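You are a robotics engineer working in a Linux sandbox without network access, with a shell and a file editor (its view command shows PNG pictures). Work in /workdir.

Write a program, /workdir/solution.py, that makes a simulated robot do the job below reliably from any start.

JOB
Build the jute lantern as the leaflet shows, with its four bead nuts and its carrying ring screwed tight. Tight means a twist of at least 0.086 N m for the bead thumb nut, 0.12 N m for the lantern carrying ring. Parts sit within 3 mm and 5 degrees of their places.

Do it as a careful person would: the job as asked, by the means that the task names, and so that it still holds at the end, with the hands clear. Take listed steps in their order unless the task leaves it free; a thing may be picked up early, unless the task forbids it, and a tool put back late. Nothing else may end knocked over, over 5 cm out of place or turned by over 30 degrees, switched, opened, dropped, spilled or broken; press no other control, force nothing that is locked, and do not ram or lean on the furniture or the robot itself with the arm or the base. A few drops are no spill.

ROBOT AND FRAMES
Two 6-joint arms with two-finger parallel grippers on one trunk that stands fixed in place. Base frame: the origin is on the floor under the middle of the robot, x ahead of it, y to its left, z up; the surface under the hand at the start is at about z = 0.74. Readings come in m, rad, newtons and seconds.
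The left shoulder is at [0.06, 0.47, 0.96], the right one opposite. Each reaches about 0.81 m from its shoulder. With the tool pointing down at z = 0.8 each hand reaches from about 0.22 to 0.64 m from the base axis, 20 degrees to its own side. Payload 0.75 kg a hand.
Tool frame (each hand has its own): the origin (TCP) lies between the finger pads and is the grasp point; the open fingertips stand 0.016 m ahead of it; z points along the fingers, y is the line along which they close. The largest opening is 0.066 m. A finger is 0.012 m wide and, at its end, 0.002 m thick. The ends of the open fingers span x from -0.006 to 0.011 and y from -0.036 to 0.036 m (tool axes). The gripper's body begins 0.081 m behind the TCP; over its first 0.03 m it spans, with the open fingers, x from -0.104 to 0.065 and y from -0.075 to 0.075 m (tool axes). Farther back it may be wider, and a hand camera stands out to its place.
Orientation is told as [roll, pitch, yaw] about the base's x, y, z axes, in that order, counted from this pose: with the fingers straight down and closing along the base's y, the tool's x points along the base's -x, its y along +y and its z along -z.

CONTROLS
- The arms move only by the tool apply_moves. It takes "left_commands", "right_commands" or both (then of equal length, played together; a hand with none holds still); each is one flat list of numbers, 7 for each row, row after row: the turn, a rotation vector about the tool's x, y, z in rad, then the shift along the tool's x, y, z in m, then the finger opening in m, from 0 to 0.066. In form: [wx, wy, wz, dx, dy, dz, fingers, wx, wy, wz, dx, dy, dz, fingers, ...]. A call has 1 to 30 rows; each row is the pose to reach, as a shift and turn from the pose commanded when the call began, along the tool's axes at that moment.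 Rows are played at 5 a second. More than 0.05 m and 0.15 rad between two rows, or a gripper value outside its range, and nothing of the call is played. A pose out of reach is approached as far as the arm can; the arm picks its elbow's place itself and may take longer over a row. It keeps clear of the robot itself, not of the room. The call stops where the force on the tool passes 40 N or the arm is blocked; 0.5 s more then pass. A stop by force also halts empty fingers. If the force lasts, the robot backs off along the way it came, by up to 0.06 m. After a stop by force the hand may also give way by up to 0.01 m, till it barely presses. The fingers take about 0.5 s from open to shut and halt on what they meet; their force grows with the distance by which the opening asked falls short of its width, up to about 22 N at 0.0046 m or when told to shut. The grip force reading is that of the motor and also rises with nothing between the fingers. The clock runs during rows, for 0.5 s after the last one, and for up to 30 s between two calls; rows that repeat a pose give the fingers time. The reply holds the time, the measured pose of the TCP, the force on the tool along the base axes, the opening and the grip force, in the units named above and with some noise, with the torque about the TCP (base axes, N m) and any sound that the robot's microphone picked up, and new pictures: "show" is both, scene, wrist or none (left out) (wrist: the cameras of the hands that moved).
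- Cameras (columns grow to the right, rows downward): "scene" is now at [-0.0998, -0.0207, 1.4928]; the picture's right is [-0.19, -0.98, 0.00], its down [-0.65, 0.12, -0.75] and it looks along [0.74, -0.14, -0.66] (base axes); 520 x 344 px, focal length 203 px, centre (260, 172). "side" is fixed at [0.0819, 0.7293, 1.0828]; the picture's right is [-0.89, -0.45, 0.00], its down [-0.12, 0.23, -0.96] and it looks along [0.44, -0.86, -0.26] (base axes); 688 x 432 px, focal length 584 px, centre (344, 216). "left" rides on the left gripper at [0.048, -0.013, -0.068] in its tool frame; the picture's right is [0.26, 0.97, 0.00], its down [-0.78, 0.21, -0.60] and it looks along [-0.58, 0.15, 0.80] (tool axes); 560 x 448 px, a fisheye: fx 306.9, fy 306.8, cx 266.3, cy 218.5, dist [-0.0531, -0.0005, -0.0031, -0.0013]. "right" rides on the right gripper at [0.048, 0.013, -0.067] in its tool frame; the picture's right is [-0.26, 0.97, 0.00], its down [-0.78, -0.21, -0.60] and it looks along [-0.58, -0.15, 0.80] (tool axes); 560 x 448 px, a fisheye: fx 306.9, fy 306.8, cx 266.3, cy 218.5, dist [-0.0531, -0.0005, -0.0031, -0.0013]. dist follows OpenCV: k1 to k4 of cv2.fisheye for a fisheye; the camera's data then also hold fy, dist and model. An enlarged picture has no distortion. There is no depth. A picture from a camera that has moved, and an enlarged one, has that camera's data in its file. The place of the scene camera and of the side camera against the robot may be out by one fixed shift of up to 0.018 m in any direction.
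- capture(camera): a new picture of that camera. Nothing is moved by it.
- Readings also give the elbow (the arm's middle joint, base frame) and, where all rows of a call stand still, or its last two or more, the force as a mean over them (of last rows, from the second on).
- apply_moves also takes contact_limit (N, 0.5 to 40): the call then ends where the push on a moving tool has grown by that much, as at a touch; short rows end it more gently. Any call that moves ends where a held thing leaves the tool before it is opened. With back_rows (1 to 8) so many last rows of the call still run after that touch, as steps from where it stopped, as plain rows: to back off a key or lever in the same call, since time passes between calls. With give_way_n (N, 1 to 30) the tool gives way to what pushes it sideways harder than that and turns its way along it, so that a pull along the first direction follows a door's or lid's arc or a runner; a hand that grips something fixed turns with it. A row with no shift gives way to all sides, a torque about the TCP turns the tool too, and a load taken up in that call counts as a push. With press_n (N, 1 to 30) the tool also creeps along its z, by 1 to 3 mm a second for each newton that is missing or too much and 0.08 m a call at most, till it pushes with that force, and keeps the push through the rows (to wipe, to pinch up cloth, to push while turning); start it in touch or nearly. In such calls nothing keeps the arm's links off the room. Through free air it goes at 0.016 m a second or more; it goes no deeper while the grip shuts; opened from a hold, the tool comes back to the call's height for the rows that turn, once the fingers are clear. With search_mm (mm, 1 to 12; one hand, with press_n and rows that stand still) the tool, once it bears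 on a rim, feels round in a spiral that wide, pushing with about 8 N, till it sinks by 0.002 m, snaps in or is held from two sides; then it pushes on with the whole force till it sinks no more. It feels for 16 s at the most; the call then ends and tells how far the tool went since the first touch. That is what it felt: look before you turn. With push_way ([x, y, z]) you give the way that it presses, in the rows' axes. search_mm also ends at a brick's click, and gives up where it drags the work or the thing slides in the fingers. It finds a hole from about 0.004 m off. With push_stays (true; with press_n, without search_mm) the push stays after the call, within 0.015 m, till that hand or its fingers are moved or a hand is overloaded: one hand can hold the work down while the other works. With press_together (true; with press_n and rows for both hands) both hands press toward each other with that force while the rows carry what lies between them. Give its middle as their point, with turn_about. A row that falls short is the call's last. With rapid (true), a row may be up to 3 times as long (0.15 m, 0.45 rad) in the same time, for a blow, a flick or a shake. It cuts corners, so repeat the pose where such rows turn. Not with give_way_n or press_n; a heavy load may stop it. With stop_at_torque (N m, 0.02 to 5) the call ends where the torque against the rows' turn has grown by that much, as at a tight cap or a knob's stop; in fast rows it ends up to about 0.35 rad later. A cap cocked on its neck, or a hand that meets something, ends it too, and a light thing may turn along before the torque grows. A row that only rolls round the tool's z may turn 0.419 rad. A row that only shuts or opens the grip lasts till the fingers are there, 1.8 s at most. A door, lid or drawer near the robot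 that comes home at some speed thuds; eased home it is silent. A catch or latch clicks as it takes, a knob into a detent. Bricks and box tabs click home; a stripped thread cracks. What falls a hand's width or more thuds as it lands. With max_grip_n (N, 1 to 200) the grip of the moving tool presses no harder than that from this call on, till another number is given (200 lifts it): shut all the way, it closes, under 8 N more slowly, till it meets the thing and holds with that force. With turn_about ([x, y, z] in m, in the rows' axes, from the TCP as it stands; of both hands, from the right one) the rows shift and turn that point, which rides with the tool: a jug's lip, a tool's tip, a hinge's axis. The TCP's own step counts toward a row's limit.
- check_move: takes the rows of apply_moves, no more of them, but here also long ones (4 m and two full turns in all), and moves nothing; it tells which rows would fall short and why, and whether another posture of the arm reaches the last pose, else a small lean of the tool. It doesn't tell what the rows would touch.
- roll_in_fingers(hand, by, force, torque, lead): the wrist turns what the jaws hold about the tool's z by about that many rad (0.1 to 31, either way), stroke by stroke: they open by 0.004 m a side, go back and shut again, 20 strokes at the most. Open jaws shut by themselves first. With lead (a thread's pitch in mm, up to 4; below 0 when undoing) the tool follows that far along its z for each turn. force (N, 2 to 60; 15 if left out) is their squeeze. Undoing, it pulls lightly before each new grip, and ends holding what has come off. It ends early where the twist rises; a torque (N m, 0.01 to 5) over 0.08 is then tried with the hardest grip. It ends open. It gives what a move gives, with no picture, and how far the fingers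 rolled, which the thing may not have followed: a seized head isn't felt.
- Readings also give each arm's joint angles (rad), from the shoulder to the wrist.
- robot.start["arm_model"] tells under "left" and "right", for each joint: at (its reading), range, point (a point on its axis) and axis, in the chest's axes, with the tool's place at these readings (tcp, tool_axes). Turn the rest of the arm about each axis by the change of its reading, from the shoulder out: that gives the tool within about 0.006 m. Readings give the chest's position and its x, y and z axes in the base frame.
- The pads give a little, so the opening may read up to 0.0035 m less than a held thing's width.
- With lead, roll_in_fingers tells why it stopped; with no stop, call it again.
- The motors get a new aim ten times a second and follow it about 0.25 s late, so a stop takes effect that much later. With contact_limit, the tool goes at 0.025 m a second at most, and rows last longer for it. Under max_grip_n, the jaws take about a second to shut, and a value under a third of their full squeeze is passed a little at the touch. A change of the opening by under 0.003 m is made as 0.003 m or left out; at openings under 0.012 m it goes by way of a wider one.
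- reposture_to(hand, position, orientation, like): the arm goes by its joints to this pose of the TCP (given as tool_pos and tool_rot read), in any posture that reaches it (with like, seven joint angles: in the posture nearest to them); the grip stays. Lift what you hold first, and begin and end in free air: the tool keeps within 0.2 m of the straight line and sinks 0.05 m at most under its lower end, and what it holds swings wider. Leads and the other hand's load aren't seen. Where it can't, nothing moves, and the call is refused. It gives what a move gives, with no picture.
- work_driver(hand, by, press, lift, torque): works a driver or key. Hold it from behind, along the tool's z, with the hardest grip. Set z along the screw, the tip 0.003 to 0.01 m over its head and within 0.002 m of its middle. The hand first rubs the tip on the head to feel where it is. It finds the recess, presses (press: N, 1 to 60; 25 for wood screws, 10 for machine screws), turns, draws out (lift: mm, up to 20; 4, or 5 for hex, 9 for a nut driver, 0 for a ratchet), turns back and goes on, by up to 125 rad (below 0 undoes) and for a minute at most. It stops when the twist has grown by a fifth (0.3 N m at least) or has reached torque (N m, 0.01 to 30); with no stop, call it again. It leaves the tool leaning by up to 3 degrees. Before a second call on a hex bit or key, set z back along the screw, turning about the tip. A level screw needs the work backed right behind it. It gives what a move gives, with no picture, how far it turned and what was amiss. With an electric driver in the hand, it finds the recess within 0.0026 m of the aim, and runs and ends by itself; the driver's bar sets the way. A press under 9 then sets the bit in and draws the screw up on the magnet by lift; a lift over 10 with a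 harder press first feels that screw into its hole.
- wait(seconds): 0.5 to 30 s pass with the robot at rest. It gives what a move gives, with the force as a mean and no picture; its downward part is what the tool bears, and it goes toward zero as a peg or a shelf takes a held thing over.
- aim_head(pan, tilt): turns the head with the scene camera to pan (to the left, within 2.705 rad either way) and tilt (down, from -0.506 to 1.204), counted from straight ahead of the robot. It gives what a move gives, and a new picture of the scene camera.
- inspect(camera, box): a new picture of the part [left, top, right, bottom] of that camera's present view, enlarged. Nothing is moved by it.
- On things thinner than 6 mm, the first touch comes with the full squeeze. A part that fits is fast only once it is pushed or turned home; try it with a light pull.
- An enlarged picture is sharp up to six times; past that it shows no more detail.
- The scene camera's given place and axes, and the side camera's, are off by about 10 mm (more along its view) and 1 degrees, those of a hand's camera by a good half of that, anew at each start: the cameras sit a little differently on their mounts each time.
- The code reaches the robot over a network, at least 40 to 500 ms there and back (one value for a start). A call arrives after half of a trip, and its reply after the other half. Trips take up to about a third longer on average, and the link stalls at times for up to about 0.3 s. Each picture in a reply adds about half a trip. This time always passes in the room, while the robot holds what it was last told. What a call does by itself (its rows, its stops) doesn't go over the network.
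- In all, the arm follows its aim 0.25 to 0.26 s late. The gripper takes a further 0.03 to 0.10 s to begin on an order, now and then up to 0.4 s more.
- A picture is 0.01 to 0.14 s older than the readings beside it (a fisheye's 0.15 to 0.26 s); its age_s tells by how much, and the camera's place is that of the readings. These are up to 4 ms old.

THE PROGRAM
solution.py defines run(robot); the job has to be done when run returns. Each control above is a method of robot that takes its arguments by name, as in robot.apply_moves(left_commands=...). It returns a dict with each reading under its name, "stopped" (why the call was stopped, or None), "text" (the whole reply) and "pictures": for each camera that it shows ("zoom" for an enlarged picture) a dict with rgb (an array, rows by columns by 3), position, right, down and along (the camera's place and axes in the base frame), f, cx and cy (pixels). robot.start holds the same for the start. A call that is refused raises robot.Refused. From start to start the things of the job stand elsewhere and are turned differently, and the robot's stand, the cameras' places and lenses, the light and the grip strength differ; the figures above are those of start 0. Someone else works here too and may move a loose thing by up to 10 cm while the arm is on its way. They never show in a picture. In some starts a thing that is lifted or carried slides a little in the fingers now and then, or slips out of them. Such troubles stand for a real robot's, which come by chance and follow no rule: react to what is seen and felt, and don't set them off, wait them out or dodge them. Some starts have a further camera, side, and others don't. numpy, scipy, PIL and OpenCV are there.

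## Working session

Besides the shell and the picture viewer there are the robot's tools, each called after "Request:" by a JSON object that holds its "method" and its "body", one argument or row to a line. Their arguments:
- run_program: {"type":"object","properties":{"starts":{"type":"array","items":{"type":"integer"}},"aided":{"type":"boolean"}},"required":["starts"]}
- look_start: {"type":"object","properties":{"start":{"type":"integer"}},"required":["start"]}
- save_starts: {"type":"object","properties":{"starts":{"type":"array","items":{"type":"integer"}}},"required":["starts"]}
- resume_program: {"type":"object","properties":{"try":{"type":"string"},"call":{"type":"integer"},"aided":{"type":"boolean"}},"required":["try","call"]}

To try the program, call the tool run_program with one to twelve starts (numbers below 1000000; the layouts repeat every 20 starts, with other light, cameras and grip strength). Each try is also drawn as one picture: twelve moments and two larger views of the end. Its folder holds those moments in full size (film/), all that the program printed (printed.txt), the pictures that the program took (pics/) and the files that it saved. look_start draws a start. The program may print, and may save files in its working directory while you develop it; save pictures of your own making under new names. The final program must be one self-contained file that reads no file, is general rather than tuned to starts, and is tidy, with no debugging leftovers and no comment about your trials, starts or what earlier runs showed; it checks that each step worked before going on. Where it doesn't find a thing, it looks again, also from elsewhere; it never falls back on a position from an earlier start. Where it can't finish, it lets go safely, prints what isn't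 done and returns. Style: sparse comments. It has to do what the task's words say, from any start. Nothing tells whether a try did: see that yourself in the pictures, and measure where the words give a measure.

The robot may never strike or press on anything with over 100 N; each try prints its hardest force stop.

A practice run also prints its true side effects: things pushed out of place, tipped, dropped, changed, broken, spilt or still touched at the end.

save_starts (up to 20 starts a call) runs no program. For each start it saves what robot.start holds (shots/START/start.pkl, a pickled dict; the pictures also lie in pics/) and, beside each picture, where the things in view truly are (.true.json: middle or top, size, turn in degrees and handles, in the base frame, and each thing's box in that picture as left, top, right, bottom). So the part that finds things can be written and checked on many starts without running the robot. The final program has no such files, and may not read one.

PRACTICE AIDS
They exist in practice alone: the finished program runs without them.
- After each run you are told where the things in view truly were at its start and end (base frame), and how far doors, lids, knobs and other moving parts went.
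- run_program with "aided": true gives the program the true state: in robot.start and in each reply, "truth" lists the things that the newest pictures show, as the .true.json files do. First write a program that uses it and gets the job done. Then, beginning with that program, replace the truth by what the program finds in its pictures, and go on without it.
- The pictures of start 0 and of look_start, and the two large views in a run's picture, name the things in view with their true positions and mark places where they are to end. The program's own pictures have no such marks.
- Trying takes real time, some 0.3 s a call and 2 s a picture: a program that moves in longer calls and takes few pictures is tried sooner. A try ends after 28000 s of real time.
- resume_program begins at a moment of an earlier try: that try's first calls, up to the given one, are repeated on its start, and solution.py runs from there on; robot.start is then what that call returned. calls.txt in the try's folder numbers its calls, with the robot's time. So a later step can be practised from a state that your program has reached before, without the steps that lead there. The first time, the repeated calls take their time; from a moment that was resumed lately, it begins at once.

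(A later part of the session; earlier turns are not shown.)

```bash
cd /workdir && ls && wc -l src/*.py dev/*.py solution.py
```

```text
dev
pics
runs
shots
solution.py
src
start0
tools
   139 src/a_geom.py
   358 src/b_shapes.py
   263 src/c_vision.py
   222 src/d_arm.py
   163 src/e_cell.py
   115 src/g_grips.py
   198 src/h_hands.py
   115 src/j_job.py
    50 dev/bundle.py
    14 dev/data.py
     2 dev/ed.py
    38 dev/err1.py
    28 dev/err2.py
    38 dev/err3.py
    43 dev/fing.py
    14 dev/fr.py
    28 dev/fr2.py
    17 dev/fr3.py
    36 dev/geo1.py
    15 dev/geo2.py
    17 dev/geo3.py
    14 dev/geo4.py
    88 dev/harness.py
    72 dev/k0.py
     7 dev/leaf.py
    24 dev/lib.py
    41 dev/plan1.py
    17 dev/plan2.py
    43 solution.py
  2219 total
```

```bash
cd /workdir && cat src/a_geom.py src/b_shapes.py
```

```text
"""Builds the jute lantern: finds the kit, plans tilted grasps, and seats each part under the cameras."""
import itertools

import cv2
import numpy as np
from scipy.sparse.csgraph import dijkstra
from scipy.spatial import ConvexHull
from scipy.spatial.transform import Rotation

MM = 1e-3
DEG = np.pi / 180
UP = np.array([0.0, 0.0, 1.0])
EYE = np.eye(3)
norm = np.linalg.norm


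class Trouble(Exception):
    """A step did not work out."""


class Stopped(Trouble):
    """The robot ended a move early."""


# ---------------------------------------------------------------- geometry

def vec(*values):
    return np.array(values, float)


def unit(v):
    return v / np.maximum(norm(v, axis=-1, keepdims=True), 1e-12)


def wrap(angle, period=2 * np.pi):
    return (angle + period / 2) % period - period / 2


def axis_turn(angle, i, j):
    angle = np.asarray(angle, float)
    R = np.zeros(angle.shape + (3, 3))
    R[..., 3 - i - j, 3 - i - j] = 1
    R[..., i, i] = R[..., j, j] = np.cos(angle)
    R[..., j, i] = np.sin(angle)
    R[..., i, j] = -R[..., j, i]
    return R


def rot_x(angle):
    return axis_turn(angle, 1, 2)


def rot_y(angle):
    return axis_turn(angle, 2, 0)


def rot_z(angle):
    return axis_turn(angle, 0, 1)


def turn(w):
    return Rotation.from_rotvec(w).as_matrix()


def turn_vector(R):
    return Rotation.from_matrix(R.reshape(-1, 3, 3)).as_rotvec().reshape(R.shape[:-1])


def shortest_turn(a, b):
    axis = np.cross(a, b)
    if norm(axis) < 1e-9:
        return EYE if a @ b > 0 else turn(np.pi * unit(np.cross(a, [0.3, 0.5, 0.8])))
    return turn(unit(axis) * np.arctan2(norm(axis), a @ b))


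def frame(R=EYE, p=(0.0, 0.0, 0.0)):
    R, p = np.asarray(R, float), np.asarray(p, float)
    T = np.zeros(np.broadcast_shapes(R.shape[:-2], p.shape[:-1]) + (4, 4))
    T[..., :3, :3] = R
    T[..., :3, 3] = p
    T[..., 3, 3] = 1
    return T


def at(x, y, z, yaw=0.0):
    return frame(rot_z(yaw), (x, y, z))


def inv(T):
    R = np.swapaxes(T[..., :3, :3], -1, -2)
    return frame(R, -(R @ T[..., :3, 3:])[..., 0])


def carry(T, points):
    return points @ np.swapaxes(T[..., :3, :3], -1, -2) + (T[..., None, :3, 3] if np.ndim(points) > 1 else T[:3, 3])


def shifted(T, step):
    return frame(T[..., :3, :3], T[..., :3, 3] + step)


def nudged(T, twist):
    return frame(turn(twist[:3]) @ T[:3, :3], T[:3, 3] + twist[3:])


def squared(T):
    u, _, v = np.linalg.svd(T[:3, :3])
    return frame(u @ v, T[:3, 3])


def twist_between(A, B):
    return np.concatenate([turn_vector(B[..., :3, :3] @ np.swapaxes(A[..., :3, :3], -1, -2)), (B - A)[..., :3, 3]], -1)


def between(A, B, shares):
    twist = np.outer(shares, twist_between(A, B))
    return frame(turn(twist[:, :3]) @ A[:3, :3], A[:3, 3] + twist[:, 3:])


def turned_about(T, R, point):
    return frame(R, point - R @ point) @ T


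def spread(lean, yaw, side, height):
    return np.diag(vec(lean * DEG, lean * DEG, yaw * DEG, side * MM, side * MM, height * MM) ** 2)


def lean_of(T):
    return float(np.arccos(np.clip(T[2, 2], -1, 1)))


def yaw_of(T):
    return float(np.arctan2(T[1, 0] - T[0, 1], T[0, 0] + T[1, 1]))


def circle(n, phase=0.0):
    a = (np.arange(n) + phase) * 2 * np.pi / n
    return np.c_[np.cos(a), np.sin(a), np.zeros(n)]


# ---------------------------------------------------------------- shapes (given in mm)

# Log brightness, red-green and yellow-blue of each surface, and how far its hue may stray.
COLOURS = dict(unknown=(0, 0, 0, 9), mat=(-0.45, -0.5, -0.27, 0.22), table=(-0.4, 0.29, 0.29, 0.18),
               wood=(0.1, 0.14, 0.4, 0.2), burnt=(-0.9, 0.2, 0.35, 0.3), walnut=(-0.7, 0.26, 0.18, 0.22),
               hollow=(-1.5, 0.15, 0.12, 0.3), pocket=(-0.3, 0.16, 0.46, 0.22), paper=(0.0, 0.03, 0.2, 0.45),
               jute=(-0.05, 0.16, 0.27, 0.22), red=(-0.6, 0.95, 0.5, 0.4), brass=(-0.3, 0.1, 0.7, 0.5),
               wax=(0.4, 0.02, 0.08, 0.2), steel=(0, 0, 0, 9), robot=(-1.3, 0.0, 0.0, 0.2))
PAINT = {name: i for i, name in enumerate(COLOURS)}
PALETTE = np.array(list(COLOURS.values()), float)


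def packed(low, high, radius):
    """Spheres (x, y, z, r) that line a box."""
    inset = np.minimum(0.7 * radius, (vec(*high) - low) / 2)
    axes = [np.linspace(a, b, int(np.ceil((b - a) / (1.3 * radius))) + 1) for a, b in zip(low + inset, high - inset)]
    return vec(*[(*p, radius) for p in itertools.product(*axes) if any(x in (a[0], a[-1]) for x, a in zip(p, axes))])


class Shape:
    """Convex solids, for hiding and for clearance, and the outline samples that pictures are matched to."""

    def __init__(self, step=1.5):
        self.step = step
        self.solids, self.rows, self.bead, self.rim_only = [], [], None, False

    def solid(self, corners, paint, side=None, hard=True):
        corners = np.array(corners, float) * MM
        planes = np.unique(ConvexHull(corners).equations.round(7), axis=0)
        paints = np.where(np.abs(planes[:, 2]) < 0.3, PAINT[side or paint], PAINT[paint])
        middle = (corners.min(0) + corners.max(0)) / 2
        self.solids.append((planes, paints, middle, norm(corners - middle, axis=1).max(), hard, corners))

    def block(self, low, high, paint, side=None, edges=True, hard=True, R=EYE):
        corners = np.array(list(itertools.product(*zip(low, high))), float) @ R.T
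        self.solid(corners, paint, side, hard)
        for i, j in itertools.combinations(range(8), 2):
            if edges and i ^ j in (1, 2, 4):
                self.line(corners[i], corners[j])

    def drum(self, radius, low, high, paint, centre=(0, 0), top=None, sides=20, hard=True, side=None):
        ring = circle(sides) * (1 + 1 / np.cos(np.pi / sides)) / 2
        self.solid(np.r_[ring * radius + [*centre, low], ring * (top or radius) + [*centre, high]], paint, side, hard)

    def samples(self, points, tangents, length, radius, weight):
        for r in ([radius, -radius] if radius else [0]):
            n = len(points)
            self.rows.append(np.c_[points * MM, tangents, np.full((n, 3), [length * MM, r * MM, weight])])

    def line(self, a, b, radius=0.0, weight=1.0, trim=0.8):
        a, b = vec(*a), vec(*b)
        length = norm(b - a)
        n = max(int(length / self.step + 0.013), 2)
        t = (trim + (np.arange(n)[:, None] + 0.5) / n * (length - 2 * trim)) / length
        self.samples(a + (b - a) * t, np.tile((b - a) / length, (n, 1)), length / n, radius, weight)

    def loop(self, corners, z, **kw):
        for a, b in zip(corners, corners[1:] + corners[:1]):
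            self.line((*a, z), (*b, z), **kw)

    def square(self, half, z, centre=(0, 0), **kw):
        self.loop([(centre[0] + i * half, centre[1] + j * half) for i, j in ((1, 1), (-1, 1), (-1, -1), (1, -1))], z, **kw)

    def round(self, radius, centre, tube=0.0, weight=1.0, R=EYE):
        n = max(int(2 * np.pi * radius / self.step), 16)
        ring = circle(n)
        self.samples(ring * radius @ R.T + centre, np.cross(UP, ring) @ R.T, 2 * np.pi * radius / n, tube, weight)

    def finish(self):
        self.rows = np.concatenate(self.rows) if self.rows else np.zeros((0, 9))
        self.rank = np.arange(len(self.rows)) * 0.618034 % 1
        self.corners = np.concatenate([s[5] for s in self.solids])
        self.middle = (self.corners.min(0) + self.corners.max(0)) / 2
        self.radius = norm(self.corners - self.middle, axis=1).max()
        self.width = np.abs(self.corners[:, :2]).max()
        self.spheres = packed(self.corners.min(0) / MM, self.corners.max(0) / MM, max(self.radius / MM / 8, 5)) * MM
        return self

    def outline(self, eye):
        """Points, tangents, lengths, weights and ranks of the edges as seen from eye (the shape's own axes)."""
        points, tangents, radius = self.rows[:, :3].copy(), self.rows[:, 3:6], self.rows[:, 7:8]
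        ray = eye - points
        ray -= tangents * np.sum(ray * tangents, 1, keepdims=True)
        sine = np.minimum(np.abs(radius) / np.maximum(norm(ray, axis=1, keepdims=True), 1e-6), 1)
        points += unit(ray) * sine * np.abs(radius) + np.cross(tangents, unit(ray)) * np.sqrt(1 - sine ** 2) * radius
        out = [points, tangents, self.rows[:, 6], self.rows[:, 8], self.rank]
        if self.rim_only:
            planes = self.solids[0][0]
            touches = np.abs(points @ planes[:, :3].T + planes[:, 3]) < 0.02 * MM
            facing = planes[:, :3] @ eye + planes[:, 3] > 0
            out[3] = out[3] * (np.any(touches & facing, 1) & np.any(touches & ~facing, 1))
        if self.bead:
            view = unit(eye)
            ring = circle(48) @ shortest_turn(UP, view).T
            sine = min(9 * MM / norm(eye), 1)
            extra = [self.bead(ring * np.sqrt(1 - sine ** 2) + view * sine) * MM, np.cross(view, ring),
                     np.full(48, 1.3 * MM), np.ones(48), np.arange(48) * 0.618034 % 1]
            out = [np.concatenate(pair) for pair in zip(out, extra)]
        return out


CORNERS = [(1, 1), (-1, 1), (-1, -1), (1, -1)]
DIM = dict(rod=46.0, rod_r=2.35, rod_top=141.0, thread=122.0, base=61.8, deck=18.0, pocket=10.3, recess=25.6,
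           cr_out=72.0, cr_in=63.0, cr_h=10.0, cr_l=39.0, cr_m=8.0, mat_x0=-190.0, mat_x1=129.0, mat_y=389.5, mat_t=9.0,
           st_x0=-20.0, st_x1=80.0, st_y=335.0, st_l=48.0, st_w=11.1, st_h=16.0,
           post=10.0, post_h=106.0, groove=3.0, groove_in=5.7, bore=2.9,
           pan_w=39.5, pan_t=2.5, pan_h=98.0, pan_f=8.8, plate=61.9, plate_t=8.0, window=31.6, hole=3.0,
           roof=65.6, eave=30.0, eave_lo=26.3, peak=13.5, peak_z=55.5, band0=55.5, band1=49.0, knob=15.0, knob_z=67.0,
           stud=2.9, stud_z=77.0, plug=31.0,
           sock=25.0, sock_in=21.0, sock_h=18.0, sock_floor=3.0, wax=19.0, wax_h=39.0,
           bead=10.4, bead_h=7.5, bead_n=3.5, bead_hole=2.5, ring=15.0, ring_t=4.0, ring_z=30.0, hub=11.0, hub_h=13.0)


def make_bench(d):
    s = Shape(step=4)
    s.block((-230, -600, -40), (330, 600, -d['mat_t']), 'table', edges=False)
    s.block((d['mat_x0'], -d['mat_y'], -d['mat_t']), (d['mat_x1'], d['mat_y'], 0), 'mat', edges=False)
    outline = [(d['mat_x0'], -d['mat_y']), (d['mat_x1'], -d['mat_y']), (d['mat_x1'], d['mat_y']), (d['mat_x0'], d['mat_y'])]
    s.loop(outline, 0, weight=0.7)
    s.step = 2
    for x in (d['st_x0'], d['st_x1']):
        for y in (-d['st_y'], d['st_y']):
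            s.block((x - d['st_w'], y - d['st_l'], 0), (x + d['st_w'], y + d['st_l'], d['st_h']), 'wood', edges=False)
            for z in (0, d['st_h']):
                s.loop([(x + i * d['st_w'], y + j * d['st_l']) for i, j in CORNERS], z, trim=3)
    s.step = 1.5
    for k in range(4):
        for low, high in ((-d['cr_m'], d['cr_m']), (d['cr_l'], d['cr_out']), (-d['cr_out'], -d['cr_l'])):
            s.block((d['cr_in'], low, 0), (d['cr_out'], high, d['cr_h']), 'wood', R=rot_z(k * np.pi / 2))
    return s.finish()


def make_base(d):
    s = Shape()
    half, deck, w = d['base'], d['deck'], d['pocket']
    s.block((-half, -half, 0), (half, half, deck), 'wood', 'burnt', edges=False)
    s.square(half, deck, trim=5)
    s.square(half, 0, trim=5, weight=0.5)
    s.drum(d['recess'], deck - 1, deck + 0.02, 'pocket', hard=False)
    s.round(d['recess'], (0, 0, deck))
    for x, y in np.array(CORNERS) * d['rod']:
        s.block((x - w, y - w, deck - 1), (x + w, y + w, deck + 0.02), 'pocket', edges=False, hard=False)
        s.square(w, deck, (x, y))
        s.drum(d['rod_r'], deck, d['rod_top'], 'steel', (x, y), sides=10)
        s.line((x, y, deck), (x, y, d['thread']), d['rod_r'], weight=0.5)
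        s.line((x, y, d['thread']), (x, y, d['rod_top']), d['rod_r'])
        s.round(2.0, (x, y, d['rod_top'] - 0.5))
    return s.finish()


def make_post(d):
    """Grooves face its +x and +y."""
    s = Shape()
    w, h, g, deep = d['post'], d['post_h'], d['groove'], d['groove_in']
    s.block((-w, -w, 0), (w, w, h), 'walnut', edges=False)
    s.block((deep, -g, -0.02), (w + 0.02, g, h + 0.02), 'hollow', edges=False, hard=False)
    s.block((-g, deep, -0.02), (g, w + 0.02, h + 0.02), 'hollow', edges=False, hard=False)
    s.drum(d['bore'], -0.02, h + 0.02, 'hollow', sides=12, hard=False)
    section = [(-w, -w), (w, -w), (w, -g), (deep, -g), (deep, g), (w, g), (w, w), (g, w), (g, deep), (-g, deep), (-g, w), (-w, w)]
    for z in (0, h):
        s.loop(section, z, weight=1.5, trim=0.5)
        s.round(d['bore'], (0, 0, z))
    for x, y in section:
        if max(abs(x), abs(y)) == w:
            s.line((x, y, 0), (x, y, h), weight=1.0 if abs(x) == abs(y) else 0.5)
    return s.finish()


def make_panel(d):
    """Stands on its origin and faces along x."""
    s = Shape()
    t, w, h, f = d['pan_t'], d['pan_w'], d['pan_h'], d['pan_f']
    s.block((-t, -w, 0), (t, w, h), 'wood')
    s.block((-t - 0.02, f - w, f), (t + 0.02, w - f, h - f), 'paper', edges=False, hard=False)
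    for x in (-t, t):
        field = [(x, f - w, f), (x, w - f, f), (x, w - f, h - f), (x, f - w, h - f)]
        for a, b in zip(field, field[1:] + field[:1]):
            s.line(a, b, weight=0.4)
    return s.finish()


def make_plate(d):
    s = Shape()
    w, t, gap = d['plate'], d['plate_t'], d['window']
    for k, (i, j) in enumerate(CORNERS):
        s.block((gap, -w, 0), (w, w, t), 'wood', 'burnt', edges=False, R=rot_z(k * np.pi / 2))
        s.drum(d['hole'], -0.02, t + 0.02, 'hollow', (i * d['rod'], j * d['rod']), sides=12, hard=False)
        for z in (0, t):
            s.round(d['hole'], (i * d['rod'], j * d['rod'], z))
    for z in (0, t):
        s.square(w, z, trim=5)
        s.square(gap, z)
    return s.finish()


def make_roof(d):
    s = Shape()

    def level(half):
        z = d['eave'] + (d['peak_z'] - d['eave']) * (d['roof'] - half) / (d['roof'] - d['peak'])
        return [(i * half, j * half, z) for i, j in CORNERS]

    s.solid(level(d['roof']) + level(d['peak']) + [(x, y, d['eave_lo']) for x, y, _ in level(d['roof'])], 'jute')
    s.solid([(x, y, z + 0.05) for x, y, z in level(d['band0']) + level(d['band1'])], 'red', hard=False)
    s.block((-d['plug'], -d['plug'], 0), (d['plug'], d['plug'], d['eave_lo']), 'unknown', edges=False)
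    s.square(d['roof'], d['eave'], trim=3)
    s.square(d['roof'], d['eave_lo'], trim=3, weight=0.6)
    for half in (d['band0'], d['band1']):
        s.square(half, level(half)[0][2], trim=3, weight=0.6)
    s.drum(d['knob'], d['peak_z'], d['knob_z'], 'walnut')
    s.line((0, 0, d['peak_z']), (0, 0, d['knob_z']), d['knob'], weight=1.5)
    s.round(d['knob'], (0, 0, d['knob_z']), weight=1.5)
    s.round(d['knob'], (0, 0, d['peak_z']))
    s.drum(d['stud'], d['knob_z'], d['stud_z'], 'brass', sides=12)
    s.line((0, 0, d['knob_z']), (0, 0, d['stud_z']), d['stud'], weight=1.5)
    return s.finish()


def make_socket(d):
    s = Shape()
    s.drum(d['sock'], 0, d['sock_h'], 'brass', sides=28, side='steel', hard=False)
    s.drum(d['sock_in'], 0.1, d['sock_floor'], 'steel', sides=12)
    spokes = circle(16)
    for k in range(16):
        s.solid([spokes[j] * r + UP * z for j in (k - 1, k) for r in (d['sock_in'] + 0.2, d['sock'] - 0.2)
                 for z in (0.1, d['sock_h'] - 0.1)], 'steel')
    s.drum(d['sock_in'], 1, d['sock_h'] + 0.02, 'steel', sides=28, hard=False)
    s.line((0, 0, 0), (0, 0, d['sock_h']), d['sock'])
    for radius, z in ((d['sock'], 0), (d['sock'], d['sock_h']), (d['sock_in'], d['sock_h'])):
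        s.round(radius, (0, 0, z))
    return s.finish()


def make_candle(d):
    s = Shape()
    s.drum(d['wax'], 0, d['wax_h'], 'wax', sides=24)
    s.drum(3.5, d['wax_h'], 57, 'brass', top=1.5, sides=8)
    s.line((0, 0, 0), (0, 0, d['wax_h']), d['wax'])
    for z in (0, d['wax_h']):
        s.round(d['wax'], (0, 0, z))
    return s.finish()


def make_nut(d):
    """Its origin is its middle."""
    s = Shape(step=1)
    axes, power = vec(d['bead'], d['bead_h']), d['bead_n'] / (d['bead_n'] - 1)

    def farthest(ways):
        scaled = np.c_[norm(ways[:, :2], axis=1), np.abs(ways[:, 2])] * axes
        r, z = (axes * (scaled / norm(scaled, power, axis=1, keepdims=True)) ** (power - 1)).T
        return np.c_[unit(ways[:, :2]) * r[:, None], z * np.sign(ways[:, 2])]

    s.bead = farthest
    s.solid(s.bead(np.concatenate([circle(12, k / 2) * np.cos(a) + UP * np.sin(a)
                                   for k, a in enumerate(np.linspace(-1.45, 1.45, 7))])), 'red')
    s.drum(d['bead_hole'], -d['bead_h'], d['bead_h'], 'hollow', sides=10, hard=False)
    for z in (-d['bead_h'], d['bead_h']):
        s.round(d['bead_hole'], (0, 0, z), weight=1.5)
    return s.finish()


def make_ring(d):
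    """Stands on its hub; the loop lies in its x-z plane."""
    s = Shape()
    s.drum(d['hub'], 0, d['hub_h'], 'walnut')
    s.line((0, 0, 0), (0, 0, d['hub_h']), d['hub'], weight=1.5)
    for z in (0, d['hub_h']):
        s.round(d['hub'], (0, 0, z), weight=1.5)
    R, centre = rot_x(np.pi / 2), vec(0, 0, d['ring_z'])
    s.round(d['ring'], centre, d['ring_t'], weight=0.7, R=R)
    spokes, section = circle(12) @ R.T, circle(6) * d['ring_t'] * 1.08
    rims = [centre + np.outer(d['ring'] + section[:, 0], spoke) + np.outer(section[:, 1], R[:, 2]) for spoke in spokes]
    for k in range(12):
        s.solid(np.r_[rims[k - 1], rims[k]], 'jute')
    return s.finish()



MAKERS = dict(bench=make_bench, base=make_base, socket=make_socket, candle=make_candle, post=make_post,
              panel=make_panel, plate=make_plate, nut=make_nut, roof=make_roof, ring=make_ring)


def make_leaflet():
    """The room behind the mat where the leaflet leans."""
    s = Shape()
    s.solid([(x, y, z) for y in (-290, 290) for x, z in ((138, -9), (400, -9), (400, 230), (215, 230))], 'unknown')
    return s.finish()


FINGER_BOXES = [((-27, 5, -58), (27, 28, -34)), ((-20, 5, -73), (20, 28, -58))]


def palm_boxes(side):
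    return [((-22, -75, -97), (22, 75, -70), 9), ((-40, -25, -125), (22, 25, -97), 11),
            ((22, side * 14.5 - 11, -100), (65, side * 14.5 + 11, -80), 8), ((44, side * 14.5 - 10, -80), (64, side * 14.5 + 10, -66), 6),
            ((-107, -24, -129), (-40, 24, -81), 14), ((-28, -28, -220), (28, 28, -125), 22)]


def finger_section(back, side):
    x0, x1, y0, y1 = -1.05 - 0.347 * back, 8.8 + 0.204 * back, 0.095 * back, 1.6 + 0.436 * back
    return vec(*[(x, side * y, 16 - back) for x, y in ((x0, y0), (x1, y0), (x1, y1), (x0, y1))])


def make_finger(side):
    """Its origin is where the tool point lies when the fingers are shut."""
    s = Shape()
    s.rim_only = True
    tip = finger_section(0, side)
    s.solid(np.r_[tip, finger_section(50, side)], 'robot')
    for k in range(4):
        s.line(tip[k], finger_section(36, side)[k], trim=0.01)
        s.line(tip[k], tip[k - 1], trim=0.2)
    for low, high in FINGER_BOXES:
        s.block(vec(*low) * [1, side, 1], vec(*high) * [1, side, 1], 'robot', edges=False)
    return s.finish()


def make_blocks(boxes):
    s = Shape()
    for low, high, *_ in boxes:
        s.block(low, high, 'robot', edges=False)
    return s.finish()


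def hand_spheres(side):
    """Rows of x, y, z, radius and how the sphere follows the opening."""
    rows = [np.insert(packed(*box) + [0, 0, 0, 2], 4, 0, 1) for box in palm_boxes(side)]
    for way in (1, -1):
        for back in (0, 2.5, 5, 8, 11, 14, 18, 22, 26, 31, 37, 43, 50):
            corners = finger_section(back, way)
            points = np.r_[corners, (corners[[0, 2]] + corners[[1, 3]]) / 2]
            rows.append(np.c_[points, np.full((6, 2), [0.02 * back, way * 500])])
        rows += [np.insert(packed(*box, 8) * [1, way, 1, 1], 4, way * 500, 1) for box in FINGER_BOXES]
    return np.concatenate(rows) * MM


def clearance(spheres, things, cap):
    """For each set of spheres, its least distance from the things, up to cap."""
    x, y, z, r = np.ascontiguousarray(spheres.reshape(-1, 4).T)
    gaps, reach = np.full(len(x), cap), r + cap
    bottom = z - reach
    for thing in things:
        corners = carry(thing.T, thing.shape.corners)
        low, high = corners.min(0), corners.max(0)
        some = np.flatnonzero(bottom < high[2])
        for k, values in ((1, y), (0, x)):
            some = some[np.abs(values[some] - (low[k] + high[k]) / 2) < (high[k] - low[k]) / 2 + reach[some]]
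        if not len(some):
            continue
        local = (np.c_[x[some], y[some], z[some]] - thing.p) @ thing.T[:3, :3]
        for planes, _, middle, radius, hard, _ in thing.shape.solids:
            if hard:
                few = np.flatnonzero(np.sum((local - middle) ** 2, 1) < (radius + reach[some]) ** 2)
                outside = (planes[:, :3] @ local[few].T + planes[:, 3:]).max(0) - r[some[few]]
                gaps[some[few]] = np.minimum(gaps[some[few]], outside)
    return gaps.reshape(spheres.shape[:-1]).min(-1)
```

```bash
cd /workdir && cat src/c_vision.py
```

```text
# ---------------------------------------------------------------- matching shapes to pictures

class Body:
    """A thing or a camera: its pose in the kit's frame and how unsure that is."""

    def __init__(self, name, T, shape=None, cov=None):
        self.name, self.T, self.shape, self.cov = name, T, shape, cov
        self.riders = []

    @property
    def p(self):
        return self.T[:3, 3]


def given_pose(picture):
    return squared(frame(np.c_[picture['right'], picture['down'], picture['along']], picture['position']))


class Lens:
    def __init__(self, picture):
        self.f = vec(picture['f'], picture.get('fy', picture['f']))
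        self.centre = vec(picture['cx'], picture['cy']) - 0.5
        self.dist = np.array(picture['dist'], float) if picture.get('model') == 'fisheye' else None
        self.size = vec(*picture['rgb'].shape[1::-1])

    def bend(self, angle):
        return angle * (1 + sum(k * angle ** (2 * i + 2) for i, k in enumerate(self.dist)))

    def project(self, local):
        if self.dist is None:
            return local[:, :2] / np.maximum(local[:, 2:], 1e-4) * self.f + self.centre
        angle = np.minimum(np.arctan2(norm(local[:, :2], axis=1), local[:, 2]), 1.45)
        return unit(local[:, :2]) * self.bend(angle)[:, None] * self.f + self.centre

    def rays(self, pixels):
        flat = (pixels - self.centre) / self.f
        if self.dist is None:
            return unit(np.c_[flat, np.ones(len(flat))])
        angles = np.linspace(0, 1.45, 600)
        angle = np.interp(norm(flat, axis=1), self.bend(angles), angles)[:, None]
        return np.c_[unit(flat) * np.sin(angle), np.cos(angle)]

    def shows(self, pixels, margin=3):
        inside = np.all((pixels > margin) & (pixels < self.size - 1 - margin), axis=1)
        return inside if self.dist is None else inside & (norm((pixels - self.centre) / self.f, axis=1) < 0.96)


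def tones(rgb):
    r, g, b = np.moveaxis(np.log((rgb.astype(np.float32) + 10) / 180), -1, 0)
    return np.stack([(r + g + b) / 3, r - g, (r + g) / 2 - b], -1)


class View:
    def __init__(self, picture, camera):
        self.camera, self.lens, self.rgb = camera, Lens(picture), picture['rgb']
        self.levels = {}

    def level(self, k):
        if k not in self.levels:
            self.levels = {k: cv2.GaussianBlur(self.rgb.astype(np.float32), (0, 0), 0.6 * k)}
        return self.levels[k]

    def project(self, points):
        return self.lens.project(carry(inv(self.camera.T), np.atleast_2d(points)))

    def rays(self, pixels):
        return self.lens.rays(np.atleast_2d(pixels)) @ self.camera.T[:3, :3].T

    def on_level(self, pixels, z):
        rays = self.rays(pixels)
        return self.camera.p + rays * ((z - self.camera.p[2]) / np.minimum(rays[:, 2], -1e-3))[:, None]


def cast(eye, rays, things):
    """For each ray: distance, index of the thing hit, paint and upward part of the normal."""
    n = len(rays)
    depth, owner, paint, rise = np.full(n, 9.0), np.full(n, -1), np.zeros(n, int), np.zeros(n)

    def near(origin, ways, middle, radius):
        gap = middle - origin
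        rest = gap @ gap - radius ** 2
        return np.flatnonzero(ways @ gap > np.sqrt(rest)) if rest > 0 else np.arange(len(ways))

    for k, thing in enumerate(things):
        shape, R = thing.shape, thing.T[:3, :3]
        some = near(eye, rays, R @ shape.middle + thing.p, shape.radius)
        if not len(some):
            continue
        origin, ways = (eye - thing.p) @ R, rays[some] @ R
        for planes, paints, middle, radius, _, _ in shape.solids:
            few = near(origin, ways, middle, radius)
            if not len(few):
                continue
            slope = ways[few] @ planes[:, :3].T
            t = -(planes[:, :3] @ origin + planes[:, 3]) / np.where(slope == 0, 1e-12, slope)
            entering = np.where(slope < 0, t, -np.inf)
            face, enter = entering.argmax(1), entering.max(1)
            hit = (enter > 0) & (enter < np.where(slope >= 0, t, np.inf).min(1)) & (enter < depth[some[few]])
            i, face = some[few[hit]], face[hit]
            depth[i], owner[i], paint[i], rise[i] = enter[hit], k, paints[face], planes[face, :3] @ R[2]
    return depth, owner, paint, rise


def visible_edges(view, things, wanted, spacing):
    """Outline samples of the wanted things that this view shows, with the surfaces on their two sides."""
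    eye, parts = view.camera.p, []
    for k, thing in enumerate(things):
        if thing in wanted:
            points, tangents, *rest = thing.shape.outline(carry(inv(thing.T), eye))
            parts.append([carry(thing.T, points), tangents @ thing.T[:3, :3].T, *rest, np.full(len(points), k)])
    X, tangent, length, weight, rank, owner = (np.concatenate(p) for p in zip(*parts))
    index = np.concatenate([np.arange(len(p[0])) for p in parts])
    uv = view.project(X)
    along = (view.project(X + tangent * 1e-5) - uv) / 1e-5
    distance = norm(X - eye, axis=1)
    keep = np.flatnonzero(view.lens.shows(uv) & (weight > 0) & (rank * spacing < norm(along, axis=1) * length)
                          & ((X - eye) @ view.camera.T[:3, 2] > 0.2 * distance))
    X, uv, weight, owner, index, distance = X[keep], uv[keep], weight[keep], owner[keep], index[keep], distance[keep]
    normal = unit(along[keep]) @ vec([0, 1], [-1, 0])
    grain = distance / view.lens.f[0]
    aside = normal * np.maximum(0.8, 0.45 * MM / grain)[:, None]
    depth, hit, paint, rise = (a.reshape(2, -1) for a in cast(eye, view.rays(np.r_[uv - aside, uv + aside]), things))
    slack = 3.5 * MM + 4 * grain
    own = hit == owner
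    seen = np.any(own & (np.abs(depth - distance) < 2 * slack), 0) & np.all(depth > distance - np.where(own, 2, 1) * slack, 0)
    seen &= np.any(depth > distance - 0.3 * MM - grain, 0) | ((depth[0] + depth[1]) / 2 > distance - slack / 3)
    flat = np.all(own, 0) & (paint[0] == paint[1]) & (np.abs(rise[0] - rise[1]) < 0.02) & (rise[0] > 0.7)
    seen &= ~flat | (np.abs(depth[0] - depth[1]) > slack)
    X, uv, normal = X[seen], uv[seen], normal[seen]
    pull = np.stack([np.sum((view.project(X + EYE[i] * 1e-5) - uv) * normal, 1) for i in range(3)], 1) / 1e-5
    return dict(X=X, uv=uv, normal=normal, pull=pull, weight=weight[seen], owner=owner[seen], index=index[seen],
                paint=paint[:, seen], rise=rise[:, seen])


def hue_match(seen, paint):
    expected = PALETTE[paint][:, None]
    bleach = np.clip((seen[..., 0] - 0.05) / 0.3, 0, 1) + 0.6 * np.clip((-1.2 - seen[..., 0]) / 0.7, 0, 1)
    hue = expected[..., 1:3]
    share = np.sum(seen[..., 1:] * hue, -1) / np.maximum(np.sum(hue * hue, -1), 1e-6)
    miss = seen[..., 1:] - hue * np.clip(share, 0.85 * (1 - bleach), 1.3)[..., None]
    return np.exp(-0.5 * np.sum(miss * miss, -1) / expected[..., 3] ** 2)


def edge_candidates(view, edges, scale, reach, count=4):
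    """The likeliest places of each edge along its normal (pixels), and their strengths."""
    steps = np.arange(-reach - 3, reach + 4) * scale
    normal = edges['normal']
    colour = 0
    for side in (-1.5, 0, 1.5):
        middle = edges['uv'] + normal[:, ::-1] * [side * scale, -side * scale]
        grid = (middle[:, None] + normal[:, None] * steps[:, None]).astype(np.float32)
        colour = colour + cv2.remap(view.level(scale), grid, None, cv2.INTER_LINEAR, borderMode=cv2.BORDER_REPLICATE) / 3
    profile = tones(colour)
    change = profile[:, 4:-2] - profile[:, 2:-4]
    size = norm(change * [1, 1.3, 1], axis=-1)
    paint = edges['paint']
    shade = PALETTE[paint, 0] + 0.35 * edges['rise']
    known = np.all(PALETTE[paint, 3] < 1, 0)
    contrast = np.where(known, shade[1] - shade[0], 0)[:, None]
    doubt = np.where(change[..., 0] * contrast < 0, np.clip(np.abs(contrast) / 0.3 - 0.9, 0, 1), 0)
    hue = np.where(known[:, None], PALETTE[paint[1], 1:3] - PALETTE[paint[0], 1:3], 0)
    hue_step = np.sum(change[..., 1:] * unit(hue)[:, None], -1)
    by_hue = norm(hue, axis=1)[:, None] > 0.55
    size = np.where(by_hue, 1.3 * np.maximum(hue_step, 0) + 0.2 * size, size)
    trust = (0.04 + hue_match(profile[:, :-6], paint[0]) * hue_match(profile[:, 6:], paint[1])) * (1 - 0.85 * doubt * ~by_hue)
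    before, centre, after = size[:, :-2], size[:, 1:-1], size[:, 2:]
    strength = np.where((centre > before) & (centre >= after), centre ** 2 / (centre ** 2 + 0.006) * trust[:, 1:-1], 0)
    strength *= 0.4 + 0.6 * centre / np.maximum(centre.max(1, keepdims=True), 1e-6)
    best = np.argsort(-strength, 1)[:, :count]
    rows = np.arange(len(best))[:, None]
    slope = colour[:, 2:] - colour[:, :-2]
    way = slope[rows, best + 3] / (colour[rows, best + 4] + 10) ** 2
    way = np.where(by_hue[..., None], (hue @ vec([1, -1, 0], [0.5, 0.5, -1]))[:, None] / (colour[rows, best + 4] + 10), way)
    near = np.sum(slope[rows[..., None], best[..., None] + np.arange(1, 6)] * way[:, :, None], -1)
    top = 1 + near[..., 1:4].argmax(-1)
    before, centre, after = (np.take_along_axis(near, top[..., None] + k, -1)[..., 0] for k in (-1, 0, 1))
    place = steps[best + 2 + top] + scale * np.clip(0.5 * (after - before) / np.maximum(2 * centre - before - after, 1e-9), -0.5, 0.5)
    return place, strength[rows, best]


def settle(J, place, strength, weight, width, mean, root, starts):
    """Annealed soft matching in units of the prior, from several starts; returns the best step and its information."""
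    A = (J @ root / width[:, None]).astype(np.float32)
    place = ((place - (J @ mean)[:, None]) / width[:, None]).astype(np.float32)
    strength, weight, size = strength.astype(np.float32), weight.astype(np.float32), A.shape[1]
    z, loose = starts
    z = z.astype(np.float32)
    pairs = (A[:, :, None] * A[:, None, :]).reshape(len(A), -1)
    for n, sigma in enumerate(np.r_[np.geomspace(max(loose, 1.0), 1.0, 7), 1.0, 1.0].astype(np.float32)):
        miss = place - (z @ A.T)[:, :, None]
        fitness = strength * np.exp(np.maximum(-0.5 * (miss / sigma) ** 2, -30))
        total = fitness.sum(2) + 0.12
        score = np.log(total / 0.12) @ weight * 0.25 - 0.5 * np.sum(z * z, 1)
        if n in (4, 8):
            order = np.argsort(-score)[:6 if n == 4 else 1]
            z, miss, fitness, total = z[order], miss[order], fitness[order], total[order]
        share = weight / total * 0.25 / sigma ** 2
        H = ((fitness.sum(2) * share) @ pairs).reshape(-1, size, size).astype(float) + np.eye(size)
        z = z + np.linalg.solve(H, (((fitness * miss).sum(2) * share) @ A - z)[..., None])[..., 0].astype(np.float32)
    return z[0].astype(float), H[0], 1 - 0.12 / total[0]


def fit(views, things, free, wanted=None, starts=24, rounds=4, spacing=7.0):
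    """Moves the free bodies so that the outlines of the wanted things fall on the pictures' edges.

    Returns, for each wanted thing, the share of its visible outline that was found and the number of its samples.
    """
    wanted = things if wanted is None else wanted
    prior = [body.T for body in free]
    groups = [[body] + [rider for rider in body.riders if rider not in free] for body in free]
    size = 6 * len(free)
    root = np.zeros((size, size))
    for k, body in enumerate(free):
        values, axes = np.linalg.eigh(body.cov)
        root[6 * k:6 * k + 6, 6 * k:6 * k + 6] = axes * np.sqrt(np.maximum(values, 1e-14))
    doubt, random, result = root, np.random.default_rng(0), {thing: (0.0, 0) for thing in wanted}
    for n in range(rounds):
        rows = []
        for view in views:
            edges = visible_edges(view, things, wanted, spacing * (1.5 if n == 0 and rounds > 2 else 1))
            if not len(edges['X']):
                continue
            J = np.zeros((len(edges['X']), size))
            for k, body in enumerate(free):
                sign = -1 if body is view.camera else np.isin(edges['owner'], [i for i, thing in enumerate(things) if thing in groups[k]])
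                J[:, 6 * k:6 * k + 6] = np.c_[np.cross(edges['X'] - body.p, edges['pull']), edges['pull']] * np.reshape(sign, (-1, 1))
            unsure = np.percentile(norm(J @ doubt, axis=1), 75)
            scale = int(np.clip(round(unsure / 6), 1, 6))
            place, strength = edge_candidates(view, edges, scale, int(np.clip(2.8 * unsure / scale + 5, 6, 26)))
            grain = norm(edges['pull'], axis=1) * MM
            width = np.hypot(0.8 * scale, 0.2 * grain)
            rows.append((J, place, strength, edges['weight'], width, edges['owner'], np.full(len(J), unsure) / width))
            edges.update(place=place, strength=strength)
            view.edges = edges
        if not rows:
            return result
        J, place, strength, weight, width, owner, loose = (np.concatenate(part) for part in zip(*rows))
        mean = np.concatenate([twist_between(body.T, T) for body, T in zip(free, prior)])
        loose = float(np.percentile(loose, 75))
        count = starts if n == 0 else max(starts // 4, 1) if loose > 2 else 1
        trial = random.normal(size=(count, size)) * 1.2
        trial[0] = 0
        z, H, found = settle(J, place, strength, weight, width, mean, root,
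                             (np.linalg.solve(root, doubt @ trial.T - mean[:, None]).T, loose * (0.5 if count > 1 else 1)))
        step = mean + root @ z
        for k, body in enumerate(free):
            move = nudged(body.T, step[6 * k:6 * k + 6]) @ inv(body.T)
            for member in groups[k]:
                member.T = squared(move @ member.T)
        values, axes = np.linalg.eigh(H)
        doubt = root @ axes * np.minimum(np.maximum(4 / np.sqrt(values), 0.3 ** (n + 1)), 1)
        result = {thing: (float(found[mine].mean()), int(mine.sum())) if mine.any() else (0.0, 0)
                  for thing in wanted for mine in [owner == things.index(thing)]}
        for view in views:
            view.step = step
        if loose < 2 and np.percentile(np.abs(J @ step) / width, 90) < 0.7:
            break
    cov = root @ np.linalg.solve(H, root.T)
    for k, body in enumerate(free):
        body.cov = cov[6 * k:6 * k + 6, 6 * k:6 * k + 6]
    return result
```

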